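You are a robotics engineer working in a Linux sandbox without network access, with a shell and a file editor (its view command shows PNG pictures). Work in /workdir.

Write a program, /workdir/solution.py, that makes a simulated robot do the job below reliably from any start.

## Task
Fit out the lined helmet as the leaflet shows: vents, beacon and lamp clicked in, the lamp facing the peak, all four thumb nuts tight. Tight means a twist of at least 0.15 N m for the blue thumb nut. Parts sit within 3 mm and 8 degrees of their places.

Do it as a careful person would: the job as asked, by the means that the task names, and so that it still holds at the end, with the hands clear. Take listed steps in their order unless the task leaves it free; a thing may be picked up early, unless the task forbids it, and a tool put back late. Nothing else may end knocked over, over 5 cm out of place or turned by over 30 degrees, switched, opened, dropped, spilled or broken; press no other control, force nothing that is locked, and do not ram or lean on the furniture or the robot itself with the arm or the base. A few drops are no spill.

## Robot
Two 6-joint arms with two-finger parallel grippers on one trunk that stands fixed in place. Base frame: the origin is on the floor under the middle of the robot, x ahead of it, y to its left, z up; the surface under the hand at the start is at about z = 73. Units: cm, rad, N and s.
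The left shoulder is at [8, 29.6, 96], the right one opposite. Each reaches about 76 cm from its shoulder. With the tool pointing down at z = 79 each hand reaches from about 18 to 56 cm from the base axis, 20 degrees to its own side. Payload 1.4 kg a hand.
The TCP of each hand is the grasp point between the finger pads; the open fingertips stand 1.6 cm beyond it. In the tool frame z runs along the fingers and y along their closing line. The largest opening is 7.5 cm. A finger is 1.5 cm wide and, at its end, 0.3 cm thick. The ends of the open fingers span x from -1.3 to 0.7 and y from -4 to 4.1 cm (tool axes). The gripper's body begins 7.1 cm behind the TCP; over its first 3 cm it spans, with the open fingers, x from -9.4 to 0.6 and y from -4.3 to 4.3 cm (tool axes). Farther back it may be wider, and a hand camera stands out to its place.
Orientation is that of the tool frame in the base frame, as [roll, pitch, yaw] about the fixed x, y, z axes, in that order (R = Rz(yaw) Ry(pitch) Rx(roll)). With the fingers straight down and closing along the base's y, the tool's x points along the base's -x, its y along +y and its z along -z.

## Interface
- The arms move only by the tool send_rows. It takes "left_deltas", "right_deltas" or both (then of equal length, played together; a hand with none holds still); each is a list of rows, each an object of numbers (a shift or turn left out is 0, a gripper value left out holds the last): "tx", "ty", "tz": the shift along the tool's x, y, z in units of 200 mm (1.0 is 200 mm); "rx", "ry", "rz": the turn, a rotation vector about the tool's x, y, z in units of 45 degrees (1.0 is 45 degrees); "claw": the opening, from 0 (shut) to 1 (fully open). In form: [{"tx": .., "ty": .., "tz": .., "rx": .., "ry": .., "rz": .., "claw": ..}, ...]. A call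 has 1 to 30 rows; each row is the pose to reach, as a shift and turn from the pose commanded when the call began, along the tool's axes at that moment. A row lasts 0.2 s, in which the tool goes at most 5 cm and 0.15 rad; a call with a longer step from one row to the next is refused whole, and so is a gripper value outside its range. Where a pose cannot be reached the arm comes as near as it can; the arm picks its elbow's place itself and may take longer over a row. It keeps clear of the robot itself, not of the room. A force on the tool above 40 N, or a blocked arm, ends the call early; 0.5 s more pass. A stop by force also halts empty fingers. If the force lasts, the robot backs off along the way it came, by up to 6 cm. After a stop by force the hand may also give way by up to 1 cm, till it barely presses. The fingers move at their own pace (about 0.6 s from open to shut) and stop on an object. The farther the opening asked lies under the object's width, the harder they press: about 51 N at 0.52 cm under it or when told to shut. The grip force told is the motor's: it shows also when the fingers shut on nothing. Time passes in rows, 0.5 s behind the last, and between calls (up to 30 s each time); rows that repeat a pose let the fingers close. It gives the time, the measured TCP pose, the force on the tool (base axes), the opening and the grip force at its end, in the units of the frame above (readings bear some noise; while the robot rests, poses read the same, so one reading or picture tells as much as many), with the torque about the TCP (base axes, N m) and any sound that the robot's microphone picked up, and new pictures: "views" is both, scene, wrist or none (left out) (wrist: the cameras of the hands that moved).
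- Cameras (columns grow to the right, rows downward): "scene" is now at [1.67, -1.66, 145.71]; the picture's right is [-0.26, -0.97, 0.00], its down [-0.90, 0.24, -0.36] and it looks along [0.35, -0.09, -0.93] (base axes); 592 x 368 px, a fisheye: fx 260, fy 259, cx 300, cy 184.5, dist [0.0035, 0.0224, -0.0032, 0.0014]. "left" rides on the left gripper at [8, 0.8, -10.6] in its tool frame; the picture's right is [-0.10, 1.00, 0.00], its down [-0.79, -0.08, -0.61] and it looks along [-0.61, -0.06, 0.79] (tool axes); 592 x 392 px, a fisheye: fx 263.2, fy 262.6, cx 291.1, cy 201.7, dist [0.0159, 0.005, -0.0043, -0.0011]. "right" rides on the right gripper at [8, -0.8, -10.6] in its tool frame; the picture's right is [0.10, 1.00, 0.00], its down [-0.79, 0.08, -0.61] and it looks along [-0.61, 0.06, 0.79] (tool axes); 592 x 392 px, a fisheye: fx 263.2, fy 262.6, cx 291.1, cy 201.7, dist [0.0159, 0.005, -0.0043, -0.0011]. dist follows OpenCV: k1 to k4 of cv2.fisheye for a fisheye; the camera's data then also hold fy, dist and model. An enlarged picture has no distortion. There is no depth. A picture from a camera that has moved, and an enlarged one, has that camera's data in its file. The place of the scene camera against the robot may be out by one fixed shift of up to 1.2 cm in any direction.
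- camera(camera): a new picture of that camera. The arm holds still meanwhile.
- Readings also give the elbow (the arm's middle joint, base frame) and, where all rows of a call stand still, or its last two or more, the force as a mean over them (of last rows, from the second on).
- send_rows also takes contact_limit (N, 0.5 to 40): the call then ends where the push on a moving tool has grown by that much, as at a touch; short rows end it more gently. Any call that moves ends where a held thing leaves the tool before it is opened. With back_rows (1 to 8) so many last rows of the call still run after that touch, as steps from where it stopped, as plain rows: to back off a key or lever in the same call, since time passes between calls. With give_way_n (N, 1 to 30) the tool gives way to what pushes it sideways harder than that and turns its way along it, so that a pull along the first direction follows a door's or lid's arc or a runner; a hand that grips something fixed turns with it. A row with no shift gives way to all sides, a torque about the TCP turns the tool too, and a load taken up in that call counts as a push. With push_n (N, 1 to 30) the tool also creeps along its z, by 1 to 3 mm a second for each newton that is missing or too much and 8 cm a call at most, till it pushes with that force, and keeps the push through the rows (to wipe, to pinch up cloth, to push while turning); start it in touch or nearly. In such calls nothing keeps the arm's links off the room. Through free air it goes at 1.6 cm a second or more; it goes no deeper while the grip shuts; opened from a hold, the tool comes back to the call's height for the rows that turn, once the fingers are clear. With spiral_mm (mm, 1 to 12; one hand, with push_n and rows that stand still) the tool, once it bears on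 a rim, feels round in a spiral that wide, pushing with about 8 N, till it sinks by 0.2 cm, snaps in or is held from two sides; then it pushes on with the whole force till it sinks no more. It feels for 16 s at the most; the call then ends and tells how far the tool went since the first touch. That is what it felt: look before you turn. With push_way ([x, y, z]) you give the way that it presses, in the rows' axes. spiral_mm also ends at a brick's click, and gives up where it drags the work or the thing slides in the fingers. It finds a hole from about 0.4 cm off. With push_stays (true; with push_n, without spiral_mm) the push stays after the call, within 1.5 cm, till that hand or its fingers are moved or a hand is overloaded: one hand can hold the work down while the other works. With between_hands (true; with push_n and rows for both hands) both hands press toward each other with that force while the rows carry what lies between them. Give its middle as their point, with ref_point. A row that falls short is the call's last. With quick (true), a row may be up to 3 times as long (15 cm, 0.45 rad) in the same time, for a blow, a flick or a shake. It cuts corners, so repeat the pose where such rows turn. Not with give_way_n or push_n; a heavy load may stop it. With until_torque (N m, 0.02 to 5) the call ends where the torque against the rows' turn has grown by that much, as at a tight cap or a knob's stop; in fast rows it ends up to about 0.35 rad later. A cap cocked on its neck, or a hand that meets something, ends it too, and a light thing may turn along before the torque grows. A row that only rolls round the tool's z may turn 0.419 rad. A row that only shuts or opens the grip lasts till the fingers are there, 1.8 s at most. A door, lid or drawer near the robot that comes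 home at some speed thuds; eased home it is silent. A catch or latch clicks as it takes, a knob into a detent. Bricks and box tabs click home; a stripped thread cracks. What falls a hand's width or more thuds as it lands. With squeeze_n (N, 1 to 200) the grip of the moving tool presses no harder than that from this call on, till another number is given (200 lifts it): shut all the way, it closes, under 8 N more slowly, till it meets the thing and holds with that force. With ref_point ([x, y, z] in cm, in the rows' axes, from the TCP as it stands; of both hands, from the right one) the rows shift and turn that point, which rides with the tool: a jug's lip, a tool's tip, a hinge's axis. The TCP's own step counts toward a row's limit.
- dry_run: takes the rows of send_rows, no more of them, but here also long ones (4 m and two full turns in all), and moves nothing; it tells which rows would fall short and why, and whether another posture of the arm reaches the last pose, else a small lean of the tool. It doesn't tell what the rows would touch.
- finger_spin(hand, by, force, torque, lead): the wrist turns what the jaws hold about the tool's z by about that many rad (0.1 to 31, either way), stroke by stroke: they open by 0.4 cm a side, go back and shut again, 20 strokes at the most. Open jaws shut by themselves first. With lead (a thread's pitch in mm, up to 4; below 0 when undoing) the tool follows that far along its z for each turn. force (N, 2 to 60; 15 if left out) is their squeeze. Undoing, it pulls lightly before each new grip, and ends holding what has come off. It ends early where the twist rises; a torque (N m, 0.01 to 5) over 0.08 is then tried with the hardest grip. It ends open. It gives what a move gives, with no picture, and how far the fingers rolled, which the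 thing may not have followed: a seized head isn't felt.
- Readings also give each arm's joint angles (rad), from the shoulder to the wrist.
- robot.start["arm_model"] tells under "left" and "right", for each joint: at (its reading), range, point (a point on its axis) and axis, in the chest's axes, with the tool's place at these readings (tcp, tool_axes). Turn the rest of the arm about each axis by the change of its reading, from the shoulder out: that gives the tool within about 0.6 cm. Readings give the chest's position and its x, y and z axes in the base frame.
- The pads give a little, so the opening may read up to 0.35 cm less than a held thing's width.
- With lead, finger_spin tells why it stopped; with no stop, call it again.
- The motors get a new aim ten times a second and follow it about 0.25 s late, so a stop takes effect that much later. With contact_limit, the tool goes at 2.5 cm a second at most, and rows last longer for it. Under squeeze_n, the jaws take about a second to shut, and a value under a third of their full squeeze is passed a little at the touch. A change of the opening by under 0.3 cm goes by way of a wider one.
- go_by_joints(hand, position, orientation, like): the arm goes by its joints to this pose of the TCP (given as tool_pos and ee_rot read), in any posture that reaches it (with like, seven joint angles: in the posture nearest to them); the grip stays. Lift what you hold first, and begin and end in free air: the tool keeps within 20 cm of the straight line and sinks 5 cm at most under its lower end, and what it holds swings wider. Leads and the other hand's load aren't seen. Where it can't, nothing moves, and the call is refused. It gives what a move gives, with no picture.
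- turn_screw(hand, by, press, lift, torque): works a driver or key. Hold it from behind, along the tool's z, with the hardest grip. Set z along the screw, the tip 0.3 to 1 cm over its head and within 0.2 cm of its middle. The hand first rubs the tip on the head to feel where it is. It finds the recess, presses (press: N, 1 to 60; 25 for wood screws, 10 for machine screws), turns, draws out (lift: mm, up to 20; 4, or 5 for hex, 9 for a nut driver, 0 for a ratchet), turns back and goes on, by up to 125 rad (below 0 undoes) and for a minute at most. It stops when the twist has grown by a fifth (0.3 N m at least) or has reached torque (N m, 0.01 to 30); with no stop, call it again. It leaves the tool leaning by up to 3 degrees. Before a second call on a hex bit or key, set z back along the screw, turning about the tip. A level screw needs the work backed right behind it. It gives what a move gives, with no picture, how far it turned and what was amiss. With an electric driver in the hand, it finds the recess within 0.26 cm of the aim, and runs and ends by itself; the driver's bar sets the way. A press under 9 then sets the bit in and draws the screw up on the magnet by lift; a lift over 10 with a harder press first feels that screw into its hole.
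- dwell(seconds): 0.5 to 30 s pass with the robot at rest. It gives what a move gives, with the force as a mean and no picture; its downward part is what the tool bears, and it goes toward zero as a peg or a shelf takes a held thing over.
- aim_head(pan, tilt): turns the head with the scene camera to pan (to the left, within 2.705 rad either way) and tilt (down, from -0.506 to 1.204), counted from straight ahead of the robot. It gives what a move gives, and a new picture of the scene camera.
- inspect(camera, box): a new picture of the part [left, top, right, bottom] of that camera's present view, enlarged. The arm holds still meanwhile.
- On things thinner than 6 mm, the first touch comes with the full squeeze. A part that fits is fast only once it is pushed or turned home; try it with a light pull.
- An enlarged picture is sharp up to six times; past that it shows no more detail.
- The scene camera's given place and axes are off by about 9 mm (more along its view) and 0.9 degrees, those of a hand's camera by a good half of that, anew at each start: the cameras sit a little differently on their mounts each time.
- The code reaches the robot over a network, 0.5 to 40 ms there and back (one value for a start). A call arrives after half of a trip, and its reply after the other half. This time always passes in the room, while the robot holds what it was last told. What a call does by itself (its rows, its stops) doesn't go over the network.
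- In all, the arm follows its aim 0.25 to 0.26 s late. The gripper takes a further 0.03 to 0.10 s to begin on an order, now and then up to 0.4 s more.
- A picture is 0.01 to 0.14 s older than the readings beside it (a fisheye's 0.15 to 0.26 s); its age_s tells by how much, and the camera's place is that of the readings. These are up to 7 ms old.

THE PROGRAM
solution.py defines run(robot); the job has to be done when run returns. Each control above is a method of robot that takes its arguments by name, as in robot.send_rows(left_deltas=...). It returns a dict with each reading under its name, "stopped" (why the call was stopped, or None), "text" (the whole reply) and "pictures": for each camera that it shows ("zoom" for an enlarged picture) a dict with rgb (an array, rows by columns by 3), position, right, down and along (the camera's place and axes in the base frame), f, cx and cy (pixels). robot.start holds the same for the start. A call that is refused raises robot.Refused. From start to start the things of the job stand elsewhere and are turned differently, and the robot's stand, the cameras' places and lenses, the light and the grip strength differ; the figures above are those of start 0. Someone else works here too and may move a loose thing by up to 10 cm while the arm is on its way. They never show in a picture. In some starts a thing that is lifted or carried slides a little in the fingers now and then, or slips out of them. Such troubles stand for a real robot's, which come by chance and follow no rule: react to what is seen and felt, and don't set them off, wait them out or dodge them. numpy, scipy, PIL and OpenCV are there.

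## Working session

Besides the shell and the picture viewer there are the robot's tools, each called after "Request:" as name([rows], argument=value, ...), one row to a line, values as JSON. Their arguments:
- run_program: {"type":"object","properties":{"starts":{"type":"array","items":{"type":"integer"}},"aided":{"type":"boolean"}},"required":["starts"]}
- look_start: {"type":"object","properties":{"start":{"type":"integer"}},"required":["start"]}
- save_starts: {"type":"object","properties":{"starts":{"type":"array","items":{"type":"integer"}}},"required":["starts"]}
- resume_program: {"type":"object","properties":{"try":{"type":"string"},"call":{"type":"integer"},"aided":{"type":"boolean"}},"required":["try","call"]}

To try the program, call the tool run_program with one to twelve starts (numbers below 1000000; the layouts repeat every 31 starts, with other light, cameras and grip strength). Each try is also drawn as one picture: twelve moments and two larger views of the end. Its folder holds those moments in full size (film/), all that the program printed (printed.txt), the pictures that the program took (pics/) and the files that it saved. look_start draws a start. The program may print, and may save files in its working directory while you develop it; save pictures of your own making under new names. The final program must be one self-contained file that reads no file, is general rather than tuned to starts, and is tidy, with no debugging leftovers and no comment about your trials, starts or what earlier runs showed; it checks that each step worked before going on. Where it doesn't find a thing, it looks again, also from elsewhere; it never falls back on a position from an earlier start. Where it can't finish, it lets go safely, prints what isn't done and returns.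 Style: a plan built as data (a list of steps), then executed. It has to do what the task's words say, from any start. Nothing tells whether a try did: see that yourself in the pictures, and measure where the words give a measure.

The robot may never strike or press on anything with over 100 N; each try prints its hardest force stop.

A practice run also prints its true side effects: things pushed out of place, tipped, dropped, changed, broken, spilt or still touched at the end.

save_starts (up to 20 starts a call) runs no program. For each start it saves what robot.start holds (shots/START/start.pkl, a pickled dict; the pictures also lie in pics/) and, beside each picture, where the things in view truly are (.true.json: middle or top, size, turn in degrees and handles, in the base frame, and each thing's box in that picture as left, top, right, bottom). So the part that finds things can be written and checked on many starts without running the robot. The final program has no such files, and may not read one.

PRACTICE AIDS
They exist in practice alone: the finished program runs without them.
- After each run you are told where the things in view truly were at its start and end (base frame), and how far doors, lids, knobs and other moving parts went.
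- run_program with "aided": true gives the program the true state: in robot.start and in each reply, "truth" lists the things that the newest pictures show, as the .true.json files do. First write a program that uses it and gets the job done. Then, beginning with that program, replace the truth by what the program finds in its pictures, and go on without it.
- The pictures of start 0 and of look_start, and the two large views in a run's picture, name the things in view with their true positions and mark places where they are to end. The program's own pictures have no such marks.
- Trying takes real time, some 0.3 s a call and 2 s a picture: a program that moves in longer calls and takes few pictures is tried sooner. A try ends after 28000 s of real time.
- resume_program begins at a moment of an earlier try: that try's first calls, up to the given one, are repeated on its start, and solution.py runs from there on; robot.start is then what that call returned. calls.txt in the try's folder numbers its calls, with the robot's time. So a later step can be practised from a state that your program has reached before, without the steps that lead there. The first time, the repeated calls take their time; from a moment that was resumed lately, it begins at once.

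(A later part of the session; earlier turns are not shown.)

```bash
cd /workdir; cat src/d_*.py src/e_*.py
```

```text
# ---------------------------------------------------------------------------- pictures

def tone(rgb, colour):
    """How much pixels are of a colour: 0 to 1 for the hues, an open scale for the others."""
    red, green, blue = np.moveaxis(np.log(rgb + np.float32(10)), -1, 0)
    a, b = red - green, green - blue
    return {
        "orange": lambda: ramp(a, 0.3, 0.45) * ramp(b - 0.3 * a, 0, 0.1),
        "red": lambda: ramp(a, 0.2, 0.5) * ramp(0.4 * a - b, -0.1, 0.1),
        "yellow": lambda: ramp(b - 0.7 * a, 0.35, 0.55) * ramp(a, 0.45, 0.35),
        "blue": lambda: ramp(-a - b, 0.2, 0.5),
        "green": lambda: ramp(-a, 0, 0.1) * ramp(b, -0.1, 0) * ramp(green, 3.9, 4.2),
        "white": lambda: (np.minimum(red, blue) - 2 * np.abs(b)) / 0.5,
        "bright": lambda: green / 0.6,
        "dark": lambda: np.maximum(np.maximum(red, green), blue) / -0.6,
    }[colour]()


class Picture:
    """A camera's picture with its lens and its pose."""

    def __init__(self, data, frame):
        self.rgb, self.frame = np.ascontiguousarray(data["rgb"], np.uint8), frame
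        self.size = np.array(self.rgb.shape[1::-1])
        self.focal = np.array([data["f"], data.get("fy", data["f"])])
        self.centre = np.array([data["cx"], data["cy"]]) - 0.5
        self.fisheye = data.get("dist")

    @property
    def eye(self):
        return self.frame[:3, 3]

    def project(self, points):
        local = (points - self.eye) @ self.frame[:3, :3]
        if self.fisheye is None:
            return local[..., :2] / np.maximum(local[..., 2:], 0.1) * self.focal + self.centre
        off = np.arctan2(norm(local[..., :2], axis=-1, keepdims=True), local[..., 2:])
        return unit(local[..., :2]) * off * np.polyval([*self.fisheye[::-1], 1], off ** 2) * self.focal + self.centre

    def rays(self, pixels):
        """The ways in which pixels of an enlarged picture look."""
        flat = (pixels - self.centre) / self.focal
        return unit(flat @ self.frame[:3, :2].T + self.frame[:3, 2])

    def shows(self, pixels, border=0):
        return ((pixels >= border) & (pixels <= self.size - 1 - border)).all(-1)

    def scale(self, point):
        """Pixels to a centimetre at a point."""
        return self.focal[0] / max((point - self.eye) @ self.frame[:3, 2], 1)

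    def sample(self, pixels, blur):
        image = cv2.GaussianBlur(self.rgb.astype(np.float32), (0, 0), blur)
        return cv2.remap(image, pixels.astype(np.float32), None, cv2.INTER_LINEAR, borderMode=cv2.BORDER_REPLICATE)


def outline(shape, picture, blockers):
    """Points on the edges between colours that a picture should show of a shape.

    Gives the points, their outward normals in the picture and the colours within and without.
    """
    points, normals, owners = [np.zeros((0, 3))], [np.zeros((0, 2))], []
    for number, solid in enumerate(shape):
        pixels = picture.project(solid.points)
        long, short = np.linalg.svd(pixels - pixels.mean(0), compute_uv=False)
        if solid.colour is None or not picture.shows(pixels).any() or solid.is_glossy and short < 0.3 * long:
            continue
        ring = cv2.convexHull(pixels.astype(np.float32), returnPoints=False)[:, 0]
        ring = np.r_[ring, ring[0]]
        sides = np.diff(pixels[ring], axis=0)
        walked = np.r_[0, np.cumsum(norm(sides, axis=1))]
        count = int(np.clip(2.5 * np.sqrt(walked[-1]), 8, 80))
        side, share = np.divmod(np.interp((np.arange(count) + 0.5) / count * walked[-1], walked, range(len(ring))), 1)
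        side, share = side.astype(int), share[:, None]
        points.append(solid.points[ring[side]] * (1 - share) + solid.points[ring[side + 1]] * share)
        normals.append(unit(sides[side, ::-1] * (1, -1)))
        owners += [number] * count
    points, normals, solids = np.concatenate(points), np.concatenate(normals), [*shape, *blockers]
    pixels = picture.project(points)
    first, depth = first_hits(solids, picture.eye, picture.rays(np.r_[pixels - 0.3 * normals, pixels + normals]))
    (inner, outer), beside = first.reshape(2, -1), depth[len(points):]
    colours = np.array([solid.colour or "" for solid in solids] + [""])
    keep = (inner == owners) & (colours[inner] != colours[outer]) & picture.shows(pixels, 3)
    keep &= beside > norm(points - picture.eye, axis=1) - 0.5
    return points[keep], normals[keep], colours[inner[keep]], colours[outer[keep]]


def find_edges(picture, pixels, normals, inner, outer, reach, stride):
    """How far along each normal the picture changes from the inner colour to the outer, and how clearly."""
    count = int(reach / stride) + 5
    steps = np.arange(-count, count + 1) * stride
    strips = picture.sample(pixels[:, None] + normals[:, None] * steps[:, None], blur=0.3 + 0.8 * stride)
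    fall = np.zeros((len(pixels), len(steps) - 8))
    for colours, sign in ((inner, 1), (outer, -1)):
        for colour in set(" ".join(colours).split()):
            rows = np.char.find(colours, colour) >= 0
            shade = tone(strips[rows], colour)
            fall[rows] = np.maximum(fall[rows], sign * (shade[:, :-8] - shade[:, 8:]))
    steps = steps[4:-4]
    contrast = norm(strips[:, 6:-2] - strips[:, 2:-6], axis=2)
    clarity = np.sqrt(contrast) * np.minimum(fall, 0.5)
    best = (clarity * np.exp(-0.7 * (steps / reach) ** 2))[:, 1:-1].argmax(1) + 1
    rows = np.arange(len(best))
    before, top, after = (contrast[rows, best + k] for k in (-1, 0, 1))
    fraction = np.clip((after - before) / np.maximum(2 * top - before - after, 1e-3) / 2, -1, 1)
    return steps[best] + fraction * stride, ramp(clarity[rows, best], 0.3, 1.6)


@dataclass
class Fit:
    """A pose found in a picture, the share of its edges that this bears out, and how many were looked for."""
    frame: np.ndarray
    support: float
    edges: int


def fit_edges(shape, guess, picture, spread, axes=np.eye(3), blockers=(), reaches=(0.3, 0.2, 0.1, 0.05), start=None):
    """Pulls a shape onto its edges in a picture.

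    The spread tells how far the pose may be from the guess, along and about the given axes. The glossy red
    dome mirrors what is behind it and so looks smaller than it is: by how much is a seventh unknown.
    """
    prior = block_diag(axes.T, axes.T, 1) / np.r_[spread, 0.06][:, None]
    frame, borne = guess if start is None else start, np.zeros(0)
    for reach in reaches:
        points, normals, inner, outer = outline(moved(shape, frame), picture, blockers)
        if len(points) < 8:
            return Fit(frame, 0, 0)
        pixels, scale = picture.project(points), picture.scale(points.mean(0))
        gap, weight = find_edges(picture, pixels, normals, inner, outer, max(2.5, reach * scale),
                                 max(0.5, 0.012 * scale))
        trials = picture.project(carry(nudged(frame, 1e-4 * np.eye(6)) @ inv(frame), points))
        slope = np.c_[((trials - pixels) * normals).sum(2).T / 1e-4 / scale, inner == "red"]
        gap, noise = gap / scale, np.hypot(0.012, 0.45 / scale)
        step, pull = np.zeros(7), prior[:, :6] @ step_between(frame, guess)
        for width in (1, 0.5, 0.25, 0.25, 0.25):
            trust = weight / (1 + ((gap - slope @ step) / np.maximum(width * reach, 1.5 * noise)) ** 2) ** 2
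            trust = slope.T * trust * min(1, 40 / len(gap)) / noise ** 2
            step = np.linalg.solve(trust @ slope + prior.T @ prior, trust @ gap + prior.T @ pull)
        frame, borne = nudged(frame, step[:6]), weight * np.exp(-((gap - slope @ step) / (3 * noise)) ** 2)
    return Fit(frame, borne.mean(), len(borne))


def likeness(shape, picture, blockers):
    """The share of what a picture shows within a shape that its colours and the slopes of its faces explain."""
    corners = picture.project(np.concatenate([solid.points for solid in shape]))
    stride = np.ptp(corners, axis=0).max() / 46
    pixels = corners.min(0) + stride * (np.moveaxis(np.indices((50, 50))[::-1], 0, -1) - 1.5)
    rays = picture.rays(pixels).reshape(-1, 3)
    first, depth = first_hits([*shape, *blockers], picture.eye, rays)
    colours = sorted({solid.colour or "" for solid in shape})
    terms = np.zeros((len(rays), len(colours), 4), np.float32)
    for number, solid in enumerate(shape):
        hit = first == number
        faces = (picture.eye + rays[hit] * depth[hit, None]) @ solid.faces[:, :3].T + solid.faces[:, 3]
        terms[hit, colours.index(solid.colour or "")] = np.c_[solid.faces[faces.argmax(1), :3], np.ones(hit.sum())]
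    inside = terms[..., 3].sum(1).reshape(50, 50) * picture.shows(pixels)
    inside = cv2.GaussianBlur(inside, (0, 0), 1) > 0.97
    if inside.sum() < 60:
        return 0
    terms = cv2.GaussianBlur(terms.reshape(50, 50, -1), (0, 0), np.hypot(0.8, 1.3 / stride))[inside]
    shades = np.sqrt(picture.sample(pixels, blur=0.9 * stride)[inside])
    rest = shades - terms @ np.linalg.solve(terms.T @ terms + 0.1 * np.eye(terms.shape[1]), terms.T @ shades)
    return 1 - rest.var(0).sum() / (shades.var(0).sum() + 1e-3)


class Patch:
    """The colours round a point of a picture, seen square on, for matching drawings of a part."""

    def __init__(self, picture, kind, point, search, blockers):
        self.kind, self.eye, self.point = kind, picture.eye, point
        along = unit(point - self.eye)
        right = unit(np.cross(picture.frame[:3, 1], along))
        self.axes, self.range = np.c_[right, np.cross(along, right), along], norm(point - self.eye)
        self.scale = 22 / kind.radius
        self.margin = int(search * self.scale) + 1
        grid = np.moveaxis(np.indices([57 + 2 * self.margin] * 2)[::-1], 0, -1) - 28 - self.margin
        places = point + grid / self.scale @ self.axes[:, :2].T
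        rgb = picture.sample(picture.project(places), blur=max(0.5, 0.4 * picture.scale(point) / self.scale))
        depth = first_hits(blockers, self.eye, unit(places - self.eye).reshape(-1, 3))[1].reshape(grid.shape[:2])
        self.seen = (picture.shows(picture.project(places)) & (depth > self.range - 1.5)).astype(np.float32)
        main, dark = tone(rgb, kind.colour), tone(rgb, "dark")
        if kind.colour == "white":
            main = ramp(main, np.median(main), np.percentile(main, 98) + 0.01)
        main = cv2.morphologyEx(main, cv2.MORPH_CLOSE, np.ones([int(0.25 * self.scale) * 2 + 1] * 2, np.uint8))
        dark = ramp(dark - np.percentile(dark, 30), 0.4, 1.4) * (1 - main)
        self.image = np.dstack([main, 0.5 * dark]).astype(np.float32) * self.seen[..., None]
        self.energy = np.dstack([(self.image ** 2).sum(2), self.seen])

    def draw(self, turn):
        """The part in its main colour and dark. Solids on the far side of the first go under it."""
        shape, image = self.kind.shape, np.zeros((171, 171, 2), np.uint8)
        eye = np.r_[(self.eye - self.point) @ turn + self.kind.middle, 1]
        for number in np.argsort(np.arange(len(shape)) * np.sign(self.kind.partings @ eye)):
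            if shape[number].is_mark and self.kind.is_round:
                continue
            local = (shape[number].points - self.kind.middle) @ (turn.T @ self.axes)
            pixels = local[:, :2] * (3 * self.scale * self.range / (self.range + local[:, 2:])) + 85.5
            colour = shape[number].colour or ""
            ink = 200 * (self.kind.colour in colour), 100 * (colour == "dark")
            cv2.fillConvexPoly(image, cv2.convexHull(pixels.astype(np.int32)), ink)
        return cv2.resize(image, (57, 57), interpolation=cv2.INTER_AREA).astype(np.float32) / 200

    def match(self, turn):
        """How well the part, turned so, matches at best, and the ray on which its middle then lies."""
        drawing = self.draw(turn)
        scores = cv2.matchTemplate(self.image, drawing, cv2.TM_CCORR)
        halo = cv2.dilate(drawing.max(2), np.ones((9, 9), np.uint8)) > 0.2
        own = (drawing ** 2).sum(2)
        energy = cv2.matchTemplate(self.energy, np.dstack([halo, 0.95 * own]), cv2.TM_CCORR)
        _, score, _, where = cv2.minMaxLoc(2 * scores / (energy + 0.05 * own.sum() + 1))
        return score, unit(self.point + self.axes[:, :2] @ (np.array(where) - self.margin) / self.scale - self.eye)

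    def climb(self, turn, axes):
        """Turns the part about some axes while that makes the match better."""
        best = self.match(turn)
        for degrees, axis in product((6, 3), axes):
            for sign in (1, -1):
                trial = about(axis, sign * degrees) @ turn
                result = self.match(trial)
                if result[0] > best[0]:
                    turn, best = trial, result
                    break
        return turn, *best


# ---------------------------------------------------------------------------- the arms

UPPER_ARM, FOREARM, CRANK, WRIST_LINK = 26.4, 25.226, 0.2405, 7.4
WRIST_TO_TOOL = np.array([4.4, 0, 16.64])
LIMITS = np.array([(-2.583, 3.019), (-1.536, 2.059), (CRANK + 0.12, 3.054), (-1.536, 1.536), (0.035, 3.107),
                   (-2.059, 2.059)])
PARKED = np.array([0, -0.55, 1.75, 1.3, np.pi / 2, 0])
FRICTION_LAG = np.array([3, 6, 5, 4, 4, 3]) * 1e-3
STIFFNESS = np.array([80, 80, 80, 10, 10, 10])
WIDE_OPEN = 7.5
PAD = np.array([0, 0, 1.05])
MOUNTS = {"left": pose((7.95, 0.78, -10.64), rot((-0.4967, -0.5478, 1.6012))),
          "right": pose((7.95, -0.78, -10.64), rot((-0.5333, -0.4842, 1.4148)))}
SHELF = box((-20, 16.3), (-46, 46), (77.5, 85.8))
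TRUNK = [SHELF, lathe(None, (6, 80), (9, 155)),
         *(lathe(None, (6.3, 80), (6.3, 100), at=(6, y, 0)) for y in (30, -30))]

# Sections of a finger: z, least x, greatest x, thickness.
FINGER = [(1.6, -0.45, 0.55, 0.33), (0.8, -1.15, 0.63, 0.5), (0, -1.85, 0.7, 0.7), (-1, -2.9, 0.7, 1),
          (-2.2, -4.5, 0.7, 1.5), (-3.4, -6.1, 0.7, 2.05), (-4.7, -9.2, 0.7, 2.6)]
FINGER_POINTS = np.array([(x, y, z) for z, low, high, thickness in FINGER
                          for x in np.linspace(low, high, 3) for y in (0, thickness)])
FINGER_SOLIDS = [Solid(None, FINGER_POINTS[part] * (1, side, 1) + (0.05, 0, 0.05))
                 for side in (1, -1) for part in (slice(24), slice(18, None))]
PALM = box((-9.4, 0.7), (-4.6, 4.6), (-10, -4.7))
# Balls round the rest of the hand: x, y, z, radius.
HAND_BALLS = np.array([(8.7, 0, -11.9, 2.2), (5, 0, -12.2, 1.3), (2, 0, -12.2, 1.3), (-7.5, 0, -10, 2.2),
                       (-4.4, 0, -10.5, 3.5), (-4.4, 0, -13.5, 3.4),
                       *product((-9, -4.5, 0.1), (-3.8, 0, 3.8), [-7.7], [0.75])])


def fingers(tool, opening):
    spread = [solid.moved(pose(Y * np.sign(solid.points[:, 1].sum()) * opening / 2)) for solid in FINGER_SOLIDS]
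    return moved([*spread, PALM], tool)


def hand_balls(opening):
    """Middles, in the tool's axes, and radii of the balls that stand for the hand."""
    finger = FINGER_POINTS + np.multiply.outer(opening, Y / 2)[..., None, :]
    body = np.broadcast_to(HAND_BALLS[:, :3], finger.shape[:-2] + (len(HAND_BALLS), 3))
    return (np.concatenate([finger, finger * (1, -1, 1), body], -2),
            np.r_[np.zeros(2 * len(FINGER_POINTS)), HAND_BALLS[:, 3]])


def link_slopes(q):
    """The angles of upper arm, forearm and wrist link from the upright."""
    return q[..., 1], q[..., 1] + q[..., 2] - CRANK, q[..., 1:4].sum(-1)


class Arm:
    """One arm: where it truly is for given joint readings, and how it is moved."""

    def __init__(self, robot, name):
        self.robot, self.name, self.side = robot, name, 1 if name == "right" else -1
        self.shoulder = np.array([6, -30 * self.side, 96])
        self.lens = robot.start["pictures"][name]
        self.stand, self.mount = np.eye(4), MOUNTS[name]
        self.offsets, self.sag = np.zeros(6), np.zeros(4)
        self.load = self.taken_at = self.calibration = None
        self.heard = ""
        self.note(robot.start)
        self.aim = self.joints

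    def note(self, reply):
        self.joints = np.delete(np.array(reply[self.name + "_joint angles"], float), 2)
        self.opening, self.is_gripping = reply[self.name + "_width"], reply[self.name + "_finger_force"] > 4
        self.wrench = np.r_[reply[self.name + "_ft_force"], reply[self.name + "_torque"]]
        self.heard += reply["text"].partition("heard")[2]
        return reply

    # Kinematics. The ideal arm is the one that the robot's readings and rows speak of.

    def ideal(self, q):
        """The tool's pose in the base frame, and points along the arm."""
        swing, slopes = rot(self.side * q[..., :1] * Z), link_slopes(q)
        out = swing[..., 0]
        points = [self.shoulder + 2 * out]
        for length, slope in zip((UPPER_ARM, FOREARM, WRIST_LINK), slopes):
            points.append(points[-1] + length * (np.sin(slope)[..., None] * out + np.cos(slope)[..., None] * Z))
        _, elbow, bend, wrist = points
        link = swing @ rot(slopes[2][..., None] * Y)
        turn = link @ rot(self.side * (q[..., 4:5] - np.pi / 2) * X) @ rot(self.side * q[..., 5:] * Z)
        along = [elbow + (bend - elbow) * share for share in (0, 0.25, 0.5, 0.75, 1)] + [wrist, wrist - 6.5 * link[..., 0]]
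        return pose(wrist + turn @ WRIST_TO_TOOL, turn), np.stack(along, -2)

    def flex(self, q):
        """By how much the true joint angles differ from the readings."""
        upper, fore, link = map(np.sin, link_slopes(q))
        loads = np.stack([upper + 0.6 * fore + 0.3 * link, fore + 0.4 * link, link, np.cos(q[..., 4])], -1)
        return self.offsets + (loads * self.sag) @ np.eye(6)[1:5]

    def tool_at(self, q):
        return self.stand @ self.ideal(q + self.flex(q))[0]

    @property
    def tool(self):
        return self.tool_at(self.joints)

    @property
    def camera(self):
        return self.tool @ self.mount

    def solve(self, tool):
        """The joint readings that bring the tool to a pose, and how far they keep from their limits and full stretch."""
        tool = inv(self.stand) @ tool
        x, y, z = np.moveaxis(carry(tool, -WRIST_TO_TOOL) - self.shoulder, -1, 0)
        swing = np.arctan2(y, x)
        turn = rot(-swing[..., None] * Z) @ tool[..., :3, :3]
        slope = np.arctan2(turn[..., 0, 2], turn[..., 2, 2]) % (2 * np.pi)
        out, up = np.hypot(x, y) - 2 - WRIST_LINK * np.sin(slope), z - WRIST_LINK * np.cos(slope)
        stretch = (out ** 2 + up ** 2 - UPPER_ARM ** 2 - FOREARM ** 2) / (2 * UPPER_ARM * FOREARM)
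        bend = np.arccos(np.clip(stretch, -1, 1))
        lean = np.arctan2(out, up) - np.arctan2(FOREARM * np.sin(bend), UPPER_ARM + FOREARM * np.cos(bend))
        q = np.stack([self.side * swing, lean, bend + CRANK, slope - lean - bend - CRANK,
                      np.pi / 2 - self.side * np.arcsin(np.clip(turn[..., 1, 2], -1, 1)),
                      self.side * np.arctan2(turn[..., 1, 0], turn[..., 1, 1])], -1)
        q = q - self.flex(q - self.flex(q))
        slack = np.minimum(q - LIMITS[:, 0], LIMITS[:, 1] - q).min(-1)
        return q, np.minimum(slack, (UPPER_ARM + FOREARM - 0.1 - np.hypot(out, up)) / 12)

    def room(self, q, opening, obstacles, enough=4.0, caution=1):
        """How far the fingers and their load keep from obstacles; for the rest it is divided by caution."""
        tool, links = self.ideal(q + self.flex(q))
        points, radii = hand_balls(opening)
        if self.load:
            held = carry(self.load.frame, self.load.kind.points[::7])
            points, radii = np.r_[points, held], np.r_[radii, np.zeros(len(held))]
        points = carry(self.stand, np.concatenate([carry(tool, points), links], -2))
        radii = np.r_[radii, [4.8] * links.shape[-2]]
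        return (clearances(obstacles, points, radii, enough * caution) / np.where(radii > 0, caution, 1)).min(-1)

    def body(self, q):
        """The forearm and the hand as one obstacle."""
        tool, links = self.ideal(q)
        points = carry(self.stand, np.r_[links, carry(tool, np.r_[HAND_BALLS[:, :3], [(0, 0, 0)]])])
        return Solid(None, np.concatenate([points + corner for corner in product((-3.5, 3.5), repeat=3)]))

    def motions(self, q):
        """How fast each joint shifts (in metres) and turns the place between the pads."""
        pads = self.tool_at(q + 1e-4 * np.eye(7, 6, -1)) @ pose(PAD)
        return np.array([step_between(pads[0], pad) for pad in pads[1:]]) * np.repeat([1e2, 1e4], 3)

    def strides(self, start, end):
        """The length of a move of the joints, in rows at a brisk pace."""
        tools = self.ideal(np.linspace(start, end, 7))[0]
        turns = rotvec(tools[1:, :3, :3] @ np.swapaxes(tools[:-1, :3, :3], 1, 2))
        return 6 * max(norm(np.diff(tools[:, :3, 3], axis=0), axis=1).max() / 3.5, norm(turns, axis=1).max() / 0.12,
                       np.abs(end - start).max() / 0.8)

    def route(self, goal, opening, obstacles):
        """Joint angles to pass on a free way to a goal. The way leaves more room away from its ends."""
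        ends = np.array([self.joints, goal])
        places, tight = self.tool_at(ends)[:, :3, 3], self.room(ends, opening, obstacles)

        def free_part(start, end):
            way = np.linspace(start, end, int(3 * self.strides(start, end)) + 3)
            gone = norm(self.tool_at(way)[:, None, :3, 3] - places, axis=2)
            wanted = np.minimum((np.minimum(0.7 * tight, tight - 0.1) + 0.12 * gone).min(1), 3)
            blocked = np.flatnonzero(self.room(way, opening, obstacles) < wanted)
            return way[blocked[0] * 2 // 3] if len(blocked) else end

        if free_part(self.joints, goal) is goal:
            return [goal]
        random, trees = np.random.default_rng(0), [[[end]] for end in ends]
        for count in range(250):
            between = ends[count % 2] + (ends[1 - count % 2] - ends[count % 2]) * random.uniform(0, 0.6)
            target = between + (PARKED - between) * random.uniform(0, 0.5) + random.normal(0, 0.1 + count / 600, 6)
            target = np.clip(target, LIMITS[:, 0] + 0.15, LIMITS[:, 1] - 0.15)
            for tree in trees:
                branch = min(tree, key=lambda way: norm(way[-1] - target))
                tree.append(branch + [free_part(branch[-1], target)])
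            if trees[0][-1][-1] is trees[1][-1][-1]:
                rest, way = trees[0][-1][1:] + trees[1][-1][-2::-1], [self.joints]
                while rest:
                    far = next(k for k in reversed(range(len(rest))) if not k or free_part(way[-1], rest[k]) is rest[k])
                    way, rest = way + [rest[far]], rest[far + 1:]
                return way[1:]
        raise Trouble(f"no free way for the {self.name} arm")

    # Moves.

    def send(self, path, opening=None, **options):
        """Plays joint angles as rows, with more rows between them where they are far apart."""
        path = [q for start, end in zip([self.aim, *path], path)
                for q in np.linspace(start, end, int(self.strides(start, end) / 1.22) + 2)[1:]]
        for first in range(0, len(path), 30):
            part = np.array(path[first:first + 30])
            rows = []
            for step in inv(self.ideal(self.aim)[0]) @ self.ideal(part)[0]:
                numbers = np.r_[step[:3, 3] / 20, rotvec(step[:3, :3]) / (45 * DEG)].tolist()
                rows.append(dict(zip(("tx", "ty", "tz", "rx", "ry", "rz"), numbers)))
                if opening is not None:
                    rows[-1]["claw"] = float(np.clip(opening / WIDE_OPEN, 0, 1))
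            reply = self.note(self.robot.send_rows(**{self.name + "_deltas": rows}, **options))
            if reply["stopped"] or "out of reach" in reply["text"]:
                self.aim = self.joints
                raise Trouble(f"the {self.name} arm was stopped: {reply['stopped'] or 'out of reach'}")
            self.aim = part[-1]

    def anchor(self):
        """Makes the robot's commanded pose a known one. For free air only."""
        tool = self.ideal(self.joints)[0]
        self.aim = self.joints
        self.note(self.robot.go_by_joints(hand=self.name, position=tool[:3, 3].tolist(),
                                          orientation=Rotation.from_matrix(tool[:3, :3]).as_euler("xyz").tolist()))

    def travel(self, goal, obstacles, opening=None):
        """Goes to joint angles round the obstacles, with a soft start and a soft end."""
        way = np.array([self.aim, *self.route(goal, max(self.opening, opening or 0), obstacles)])
        marks = np.cumsum([0] + [self.strides(start, end) + 1e-6 for start, end in zip(way, way[1:])])
        count = int(marks[-1]) + 4
        pace = np.minimum(np.minimum(np.arange(1, count + 1) / 3, np.arange(count, 0, -1) / 4), 1)
        gone = np.cumsum(pace) / pace.sum() * marks[-1]
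        self.send(np.stack([np.interp(gone, marks, angles) for angles in way.T], 1), opening)

    def go(self, tool, obstacles, opening=None):
        """Travels to a pose of the tool and comes to rest there."""
        goal, slack = self.solve(tool)
        if slack < 0.015:
            raise Trouble(f"out of the {self.name} arm's reach")
        self.travel(goal, obstacles, opening)
        self.rest()

    def follow(self, tools, opening=None, press=0):
        """Leads the tool through poses, pressing down with some force.

        Each joint is aimed ahead by what it gives under that force and by what its friction holds it back.
        """
        path, slack = self.solve(np.array(tools))
        if slack.min() < 0.015:
            raise Trouble(f"out of the {self.name} arm's reach")
        aims, place, lag = [], self.joints, np.zeros(6)
        for q in path:
            moving = np.abs(q - place) > 0.0008
            lag = np.where(moving, np.sign(q - place) * FRICTION_LAG, lag)
            place = np.where(moving, q, place)
            give = -press * self.motions(q)[:, 2] / STIFFNESS if press else 0
            aims.append(np.clip(q + lag + give, *(LIMITS + (0.005, -0.005)).T))
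        self.send([*np.linspace(self.aim, aims[0], int(press / 3) + 2)[1:-1], *aims, aims[-1]], opening)

    def glide(self, goal, pace=0.6, opening=None, press=0):
        """Goes straight to a pose of the tool."""
        step = step_between(self.tool, goal)
        count = int(max(norm(step[:3]), 10 * norm(step[3:])) / pace) + 1
        self.follow(nudged(self.tool, np.outer(np.arange(1, count + 1) / count, step)), opening, press)

    def back_off(self, way):
        """Goes as far along a way as the arm reaches."""
        tools = shifted(self.tool, np.outer(np.arange(1, 9) / 8, way))
        tools = tools[np.minimum.accumulate(self.solve(tools)[1]) > 0.02]
        if len(tools):
            self.follow(tools)
            self.rest()

    def inch(self, point, shift, joints):
        """Shifts a point of the hand a little with a few joints; friction holds the others just where they are."""
        steps = np.zeros(6)
        steps[joints] = np.linalg.lstsq(self.levers(point)[joints, :len(shift)].T, shift, rcond=0.1)[0]
        moving = np.abs(steps) > 0.0015
        lead = np.clip(np.sign(steps) * (self.aim - self.joints), FRICTION_LAG, 3 * FRICTION_LAG)
        aim = np.where(moving, self.joints + steps + np.sign(steps) * lead, self.aim)
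        self.send([*np.linspace(self.aim, aim, 3 + int(np.abs(steps).max() / 0.01))[1:], aim])

    def levers(self, point):
        """How fast each joint moves a point of the hand."""
        tools = self.tool_at(self.joints + 1e-4 * np.eye(6))
        return (carry(tools @ inv(self.tool), point) - point) / 1e-4

    def twist(self):
        """The torque about the upright with which the held thing resists a clockwise turn."""
        return self.wrench[5]

    def rest(self):
        """Waits till the arm stands still."""
        for _ in range(5):
            before = self.joints
            self.note(self.robot.dwell(seconds=0.5))
            if np.abs(self.joints - before).max() < 0.004:
                break

    def grip(self, opening, squeeze=200):
        self.send([self.aim], opening, squeeze_n=squeeze)

    def look(self, points, least=50):
        """An enlarged picture from the hand's camera of the region that holds some points."""
        return zoom(self.robot, self.name, Picture(self.lens, self.camera), points, least)


def zoom(robot, camera, whole, points, least):
    pixels = np.clip(whole.project(np.array(points)), 0, whole.size)
    half = np.clip(np.ptp(pixels, axis=0).max() / 2 + 8, least, 150)
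    middle = np.clip((pixels.min(0) + pixels.max(0)) / 2, half, whole.size - half)
    reply = robot.inspect(camera=camera, box=[int(edge) for edge in (*middle - half, *middle + half)])
    return Picture(reply["pictures"]["zoom"], whole.frame)
```

```bash
cd /workdir; cat src/f_*.py
```

```text
# ---------------------------------------------------------------------------- finding things

def seek(picture, image, points, weights, guess, spread):
    """The pose near a guess at which weighted points gather the most of an image."""
    random, best = np.random.default_rng(0), np.zeros((1, 6))
    for stage in range(9):
        count, width = (4000, 1) if stage < 3 else (2000, 0.9 * 0.68 ** stage)
        around = best[random.integers(len(best), size=count)] * (stage >= 3)
        steps = np.r_[best, around + random.normal(size=(count, 6)) * spread * width]
        pixels = picture.project(carry(nudged(guess, steps), points)).astype(np.float32)
        scores = cv2.remap(image.astype(np.float32), pixels, None, cv2.INTER_LINEAR) @ weights
        best = steps[np.argsort(-scores)[:120 - 13 * stage]]
    return nudged(guess, best[0]), scores.max() / weights[weights > 0].sum()


def seek_sheet(picture, image, corners, guess, spread):
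    """Finds a rectangle that stands out in an image."""
    points, shares = [], np.linspace(0.1, 0.9, 6)[:, None]
    for start, end, onward in zip(corners, np.roll(corners, -1, 0), np.roll(corners, -2, 0)):
        points += [start + (end - start) * shares + unit(onward - end) * inset for inset in (0.6, -0.6, 3, -3)]
    return seek(picture, image, np.concatenate(points), np.tile(np.repeat([1, -1], 6), 8), guess, spread)


def fit_helmet(picture, guess, fitted, spread, blockers=(), **options):
    """Fits the helmet with those of its parts that have no play. The spread holds for its crown."""
    parts = [solid.moved(thing.frame) for thing in fitted if thing.kind.is_round for solid in thing.kind.vivid]
    shape = moved(HELMET + parts, pose(-CROWN))
    blockers = [*blockers, *(thing.hull.moved(guess) for thing in fitted if not thing.kind.is_round)]
    fit = fit_edges(shape, guess @ pose(CROWN), picture, spread, blockers=blockers, **options)
    return Fit(fit.frame @ pose(-CROWN), fit.support, fit.edges)


def refind_helmet(picture, guess, fitted, spread, blockers=()):
    """Fits the helmet, from ever farther starts as long as the picture bears the fit out poorly."""
    best, random = fit_helmet(picture, guess, fitted, spread, blockers), np.random.default_rng(2)
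    for count in range(40):
        if best.support > 0.72 - 0.15 * (count > 6) or best.edges < 25:
            break
        step = random.normal(0, (0.3, 0.3, 0, 0, 0, 0.03)) * min(0.7 + count / 10, 2)
        other = fit_helmet(picture, nudged(guess, step), fitted, np.multiply(spread, (3, 3, 1, 1, 1, 4)), blockers)
        best = other if other.support > best.support + 0.08 else best
    return best


def levelled(helmet):
    """The helmet's pose, set flat on the board."""
    return pose(carry(helmet, CROWN) * (1, 1, 0), rot(rotvec(helmet[:3, :3]) * Z))


def seek_helmet(picture, guess, spread, blockers=()):
    """Finds the bare helmet by the bright rings of its sockets."""
    grey = picture.rgb.min(2).astype(np.float32)
    ridges = np.clip(cv2.GaussianBlur(grey, (0, 0), 1.5) - cv2.GaussianBlur(grey, (0, 0), 4), -20, 30)
    points = np.concatenate([circle(12) * ring + (x, y, 0) for x, y, ring in SOCKETS])
    crown, _ = seek(picture, cv2.GaussianBlur(ridges, (0, 0), 1), points, np.ones(len(points)),
                    guess @ pose(CROWN), spread)
    return fit_helmet(picture, crown @ pose(-CROWN), [], [2] * 3 + [0.1] * 3, blockers, reaches=(0.2, 0.15, 0.1, 0.05))


def camera_pose(data):
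    left, _, right = np.linalg.svd(np.array([data["right"], data["down"], data["along"]], float).T)
    return pose(data["position"], left @ right)


def floor_under(points):
    """The height of the table, the board or a holder under points; beside the table it is far down."""
    return np.max([np.where(((points > low) & (points < high))[..., :2].all(-1), high[2], -99)
                   for low, high in (solid.bounds for solid in SURFACES)], 0)


def over_floors(eye, ray, height):
    """The points of a ray that are at some height over the bench or over the helmet's crown."""
    points = []
    for low, high in (solid.bounds for solid in FLOORS):
        point = eye + ray * (high[2] + height - eye[2]) / min(ray[2], -0.05)
        if ((point > low) & (point < high))[:2].all() and floor_under(point + 0.6 * circle(4)).min() <= high[2]:
            points.append(point)
    return [point for point in points if point[2] < eye[2]]


def grounded(kind, frame, eye):
    """The pose of a part on the bench, slid along the line of sight till it touches."""
    way = unit(eye - frame[:3, 3])
    for _ in range(3):
        gap = clearances(SURFACES, carry(frame, kind.points), 0).min()
        frame = shifted(frame, -way * gap * (gap < 3))
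    return frame


def likely_turns(patch, turns, count):
    """Those turns of a part whose outlines match best, no two of them alike, with their scores."""
    chosen = []
    for score, turn in sorted(((patch.match(turn)[0], turn) for turn in turns), key=lambda entry: -entry[0]):
        if len(chosen) < count and all(patch.kind.difference(turn, other) > 25 * DEG for _, other in chosen):
            chosen.append((score, turn))
    return chosen


def locate(kind, picture, point, search, blockers):
    """Finds how a loose part lies near a point."""
    patch, blockers = Patch(picture, kind, point, search, blockers), [*blockers, *SURFACES[1:]]
    guesses = [(*guess, 0.012) for guess in [(0.9, kind.rests[0]), *likely_turns(patch, kind.resting[1:], 8)]]
    guesses += [(*guess, 0.15) for turns in kind.leaning for guess in likely_turns(patch, turns, 1)]
    enough, results = max(guess[0] for guess in guesses[1:]) - 0.12, []

    def weigh(middle, turn, play):
        fit = fit_edges(moved(kind.shape, pose(-kind.middle)), pose(middle, turn), picture,
                        (2, 2, 0.4, play, play, 0.3), blockers=blockers,
                        reaches=(0.12 * kind.radius + 0.1, 0.25, 0.15, 0.1, 0.05))
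        frame = fit.frame @ pose(-kind.middle)
        score = patch.match(frame[:3, :3])[0]
        unsteady = ramp(norm(rotvec(kind.topple(frame[:3, :3]))), 2 * DEG, 8 * DEG)
        is_propped = np.ptp(floor_under(middle + kind.radius * circle(8)).clip(0)) > 0
        merit = (fit.support + 0.15 * np.log(1 + fit.support * fit.edges) + 2 * score + 0.1 * (frame[2, 2] > 0.9)
                 + likeness(moved(kind.shape, frame), picture, blockers) - unsteady * (0.08 if is_propped else 0.2))
        support = fit.support * ramp(fit.edges, 0, 10 * kind.radius) * ramp(score, 0.4, 0.7)
        results.append((merit, Fit(frame, support, fit.edges)))
        return max(results, key=lambda result: result[0])[1]

    for _, turn, play in (guess for guess in guesses if guess[0] > enough):
        turn, _, ray = patch.climb(turn, [Z])
        height = carry(kind.lying(turn, np.zeros(3)), kind.middle)[2]
        middles = [middle for middle in over_floors(picture.eye, ray, height) if abs(middle[2] - point[2]) < 5]
        for middle in middles or [picture.eye + patch.range * ray]:
            best = weigh(middle, turn, play)
    return weigh(carry(best.frame, kind.middle), best.frame[:3, :3], 0.15)


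def spots(picture, kind, blockers):
    """Points where a picture shows enough of a part's colour, the largest first."""
    shade = tone(cv2.GaussianBlur(picture.rgb, (0, 0), 1.2), kind.colour)
    level = 0.5
    if kind.colour == "white":
        pixels = picture.project(np.array(list(product(np.linspace(*BOARD_X, 8), np.linspace(*BOARD_Y, 20), [BOARD_TOP]))))
        columns, rows = pixels[picture.shows(pixels)].astype(int).T
        level = np.percentile(shade[rows, columns] if len(rows) > 20 else shade, 60) + 0.6
    mask = cv2.morphologyEx((shade > level).astype(np.uint8), cv2.MORPH_CLOSE, np.ones((5, 5), np.uint8))
    thickness, found = cv2.distanceTransform(np.pad(mask, 1), cv2.DIST_L2, 5)[1:-1, 1:-1].copy(), []
    for _ in range(150):
        _, thickest, _, pixel = cv2.minMaxLoc(thickness)
        if thickest < 2:
            break
        ray = picture.rays(np.array(pixel))
        free, blot = first_hits(blockers, picture.eye, ray[None])[1][0], 1.5 * thickest + 3
        for point in over_floors(picture.eye, ray, 1.2):
            scale = picture.scale(point)
            blot = max(blot, min(kind.radius, 3) * scale)
            in_view = free > norm(point - picture.eye) + (1 if point[2] < SOCKET_HEIGHT else -2)
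            if in_view and min(0.16 * kind.radius, 1) < thickest / scale < 1.3 * kind.radius:
                found.append(point)
        cv2.circle(thickness, pixel, int(blot), 0, -1)
    return found


class Bench:
    """What is known of the workplace: where the robot stands, what lies about and what is fitted."""

    def __init__(self, robot):
        self.robot = robot
        self.arms = [Arm(robot, "left"), Arm(robot, "right")]
        self.helmet, self.leaflet = np.eye(4), None
        self.loose, self.fitted = [], []
        self.overview = self.stand = None

    def lying_about(self, kind):
        return [thing for thing in self.loose if thing.kind is kind]

    def fitted_at(self, seat):
        return next((thing for thing in self.fitted if norm((thing.frame - seat.frame)[:3, 3]) < 0.7), None)

    def tall_things(self, but=None):
        shape = HELMET + [solid for thing in self.fitted if thing is not but for solid in thing.shape]
        return moved([solid for solid in shape if not solid.is_mark], self.helmet) + [self.leaflet]

    def screens(self, arm=None, tool=None, opening=WIDE_OPEN):
        """What may hide things from the scene camera, or from a hand's camera now or with the tool at a pose."""
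        if arm is None:
            return [*self.tall_things(), SHELF.moved(self.stand)]
        hand = fingers(arm.tool, arm.opening) if tool is None else fingers(tool, opening)
        return [*self.tall_things(), SHELF.moved(shifted(arm.stand, (0.5, 0, 0.3))), *hand]

    def others(self, thing):
        return [other.hull for other in self.loose if other is not thing]

    def obstacles(self, arm, but=None, parked=False):
        others = [other.body(PARKED if parked else other.joints) for other in self.arms if other is not arm]
        loose = [solid for thing in self.loose if thing is not but for solid in thing.shape]
        return SURFACES + PEGS + WALLS + moved(TRUNK, arm.stand) + self.tall_things(but) + others + loose

    def park(self, but=None):
        for arm in self.arms:
            if arm is not but and np.abs(arm.joints - PARKED).max() > 0.05:
                arm.travel(PARKED, self.obstacles(arm) if self.leaflet else [])

    def look(self, points, least=45):
        """An enlarged picture from the scene camera."""
        return zoom(self.robot, "scene", self.overview, points, least)

    def find_helmet(self):
        """Finds the board, the helmet on it and the leaflet, and so sets up the bench frame."""
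        corners = np.array([(x, y, BOARD_TOP) for x, y in zip(np.repeat(BOARD_X, 2), (*BOARD_Y, *BOARD_Y[::-1]))])
        for pan, tilt in ((0, 1.05), (0.15, 0.95), (-0.15, 1.15), (0.4, 0.9), (-0.4, 0.9)):
            data = self.robot.aim_head(pan=pan, tilt=tilt)["pictures"]["scene"]
            self.robot.dwell(seconds=0.5)
            data = self.robot.camera(camera="scene")["pictures"]["scene"]
            view = self.overview = Picture(data, camera_pose(data))
            board, _ = seek_sheet(view, tone(view.rgb, "green"), corners, pose((47, 0, 73)), (8, 8, 0.5, 0, 0, 0.1))
            fit = seek_helmet(self.look(carry(board, CROWN + 11 * circle(8))), board, (0.6, 0.6, 0.6, 0.01, 0.01, 0.02))
            if fit.support > 0.6:
                break
        else:
            raise Trouble("the helmet is not to be seen")
        view.frame = inv(fit.frame) @ view.frame
        self.stand = pose(CROWN) @ inv(pose(carry(fit.frame, CROWN), levelled(fit.frame)[:3, :3]))
        for arm in self.arms:
            arm.stand = self.stand
        white = tone(view.rgb, "white")
        white = ramp(white, *np.percentile(white, (50, 97)))
        self.leaflet = LEAFLET.moved(seek_sheet(view, white, LEAFLET_FACE, pose((32, -26, 0)), (5, 6, 0, 0, 0, 0.2))[0])

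    def track_helmet(self):
        """Finds the helmet anew, for it has some play between its pegs, and notes which parts are still on it."""
        picture = self.look(CROWN + 11 * circle(8))
        helmet = refind_helmet(picture, self.helmet, self.fitted, (0.3, 0.3, 0.02, 0.001, 0.001, 0.03)).frame
        self.helmet = levelled(helmet)
        self.fitted = [thing for thing in self.fitted if thing.kind.colour == "white"
                       or not is_gone(Thing(thing.kind, helmet @ thing.frame), picture, self.tall_things(but=thing), 0.5)]

    def missing(self, kind):
        return KIT[kind] - sum(thing.kind is kind for thing in self.loose + self.fitted)

    def survey(self, regions, arm=None):
        """Brings the list of loose parts up to date, by the scene camera or by a hand's."""
        look, blockers = (arm or self).look, self.screens(arm)
        pictures = [look(region) for region in regions]
        self.loose = [thing for thing in self.loose if not any(is_gone(thing, view, blockers) for view in pictures)]
        placed = [Thing(thing.kind, self.helmet @ thing.frame) for thing in self.fitted]
        for kind in filter(self.missing, KIT):
            found = []
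            for point in (point for picture in pictures for point in spots(picture, kind, blockers)):
                sure = [thing for support, thing in found if support > 0.7]
                known = [thing for thing in self.loose + placed + sure if thing.kind.colour == kind.colour]
                if len(sure) < self.missing(kind) and not any(thing.touches(point) for thing in known):
                    close = look(ball(point, 1.6 * kind.radius))
                    fit = locate(kind, close, point, 0.7 * kind.radius, blockers)
                    frame = grounded(kind, fit.frame, close.eye)
                    found.append((fit.support, Thing(kind, frame, arm is None and fit.support > 0.7)))
            for support, thing in sorted(found, key=lambda entry: -entry[0]):
                others = [other for other in self.loose + placed if other.kind is kind]
                is_new = all(norm(other.middle - thing.middle) > kind.radius for other in others)
                if support > 0.45 and is_new and floor_under(thing.middle) >= 0 and self.missing(kind):
                    self.loose.append(thing)


def in_sight(picture, thing, blockers):
    rim = thing.middle + min(0.7 * thing.kind.radius, 1.3) * circle(6)
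    return visible(picture, rim, blockers).all()


def is_gone(thing, picture, blockers, least=0.75):
    """Whether a picture shows the place of a part without it."""
    return (in_sight(picture, thing, blockers)
            and Patch(picture, thing.kind, thing.middle, 0.5, blockers).match(thing.frame[:3, :3])[0] < least)


def look_round(bench):
    """Takes in the bench from the head."""
    if bench.leaflet is None:
        for arm in bench.arms:
            arm.anchor()
        bench.park()
        bench.find_helmet()
    else:
        bench.park()
        bench.track_helmet()
    bench.survey([list(product((-22, 30), (y - 24, y + 24), [0])) for y in (-38, -2, 34)])


def visible(picture, points, blockers):
    ways = points - picture.eye
    return picture.shows(picture.project(points), 15) & (first_hits(blockers, picture.eye, unit(ways))[1] > norm(ways, axis=1))


def search(bench, kinds=KIT):
    """Looks for missing parts from the head, then with the hands where the head cannot see, then everywhere."""
    look_round(bench)
    points = np.array(list(product(np.arange(TABLE_X[0] + 1, 34, 2), np.arange(-55, 56, 2), [0.5])))
    points = points[clearances([HELMET[0], bench.leaflet], points + Z, 0) > 0.7]
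    hidden = ~visible(bench.overview, points, bench.screens())
    for unseen in (points[hidden], points[::5]):
        for _ in range(6):
            if not any(map(bench.missing, kinds)):
                return
            if not len(unseen):
                break
            target = max(unseen, key=lambda point: (norm(unseen - point, axis=1) < 10).sum())
            near, views = norm(unseen - target, axis=1) < 18, []
            for arm in bench.arms:
                for q in viewpoints(arm, target, bench.obstacles(arm, parked=True), (22, 42), 3)[0][:150]:
                    tool = arm.tool_at(q)
                    seen = near & visible(Picture(arm.lens, tool @ arm.mount), unseen, bench.screens(arm, tool))
                    views.append((seen.sum(), arm, q, seen))
            count, arm, q, seen = max(views, key=lambda view: view[0], default=(0, None, None, None))
            if count:
                bench.park(but=arm)
                arm.go(arm.tool_at(q), bench.obstacles(arm), WIDE_OPEN)
                bench.survey([(unseen[seen, None] + 3 * circle(4)).reshape(-1, 3)], arm)
            unseen = unseen[~(seen if count else near)]
    for kind in filter(bench.missing, kinds):
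        raise Trouble(f"a {kind.name} is not to be found")


def viewpoints(arm, target, obstacles, distances, room, count=3000):
    """Joint angles, chosen at random, at which the hand's camera looks at a point past the fingertips."""
    random = np.random.default_rng(1)
    turns = (about(Z, random.uniform(0, 360, count)) @ about(Y, random.uniform(125, 215, count))
             @ about(X, random.uniform(-45, 45, count)))
    sight = arm.mount[:3, :3] @ unit(np.array([0, -0.33, 1]))
    ahead = arm.mount[:3, 3] + np.outer(random.uniform(*distances, count), sight)
    tools = pose(target - np.einsum("nij,nj->ni", turns, ahead), turns)
    q, slack = arm.solve(tools)
    steep = -(turns @ sight)[:, 2]
    q, steep = q[slack > 0.15], steep[slack > 0.15]
    free = arm.room(q, WIDE_OPEN, obstacles, room + 1) > room
    return q[free], steep[free]
```

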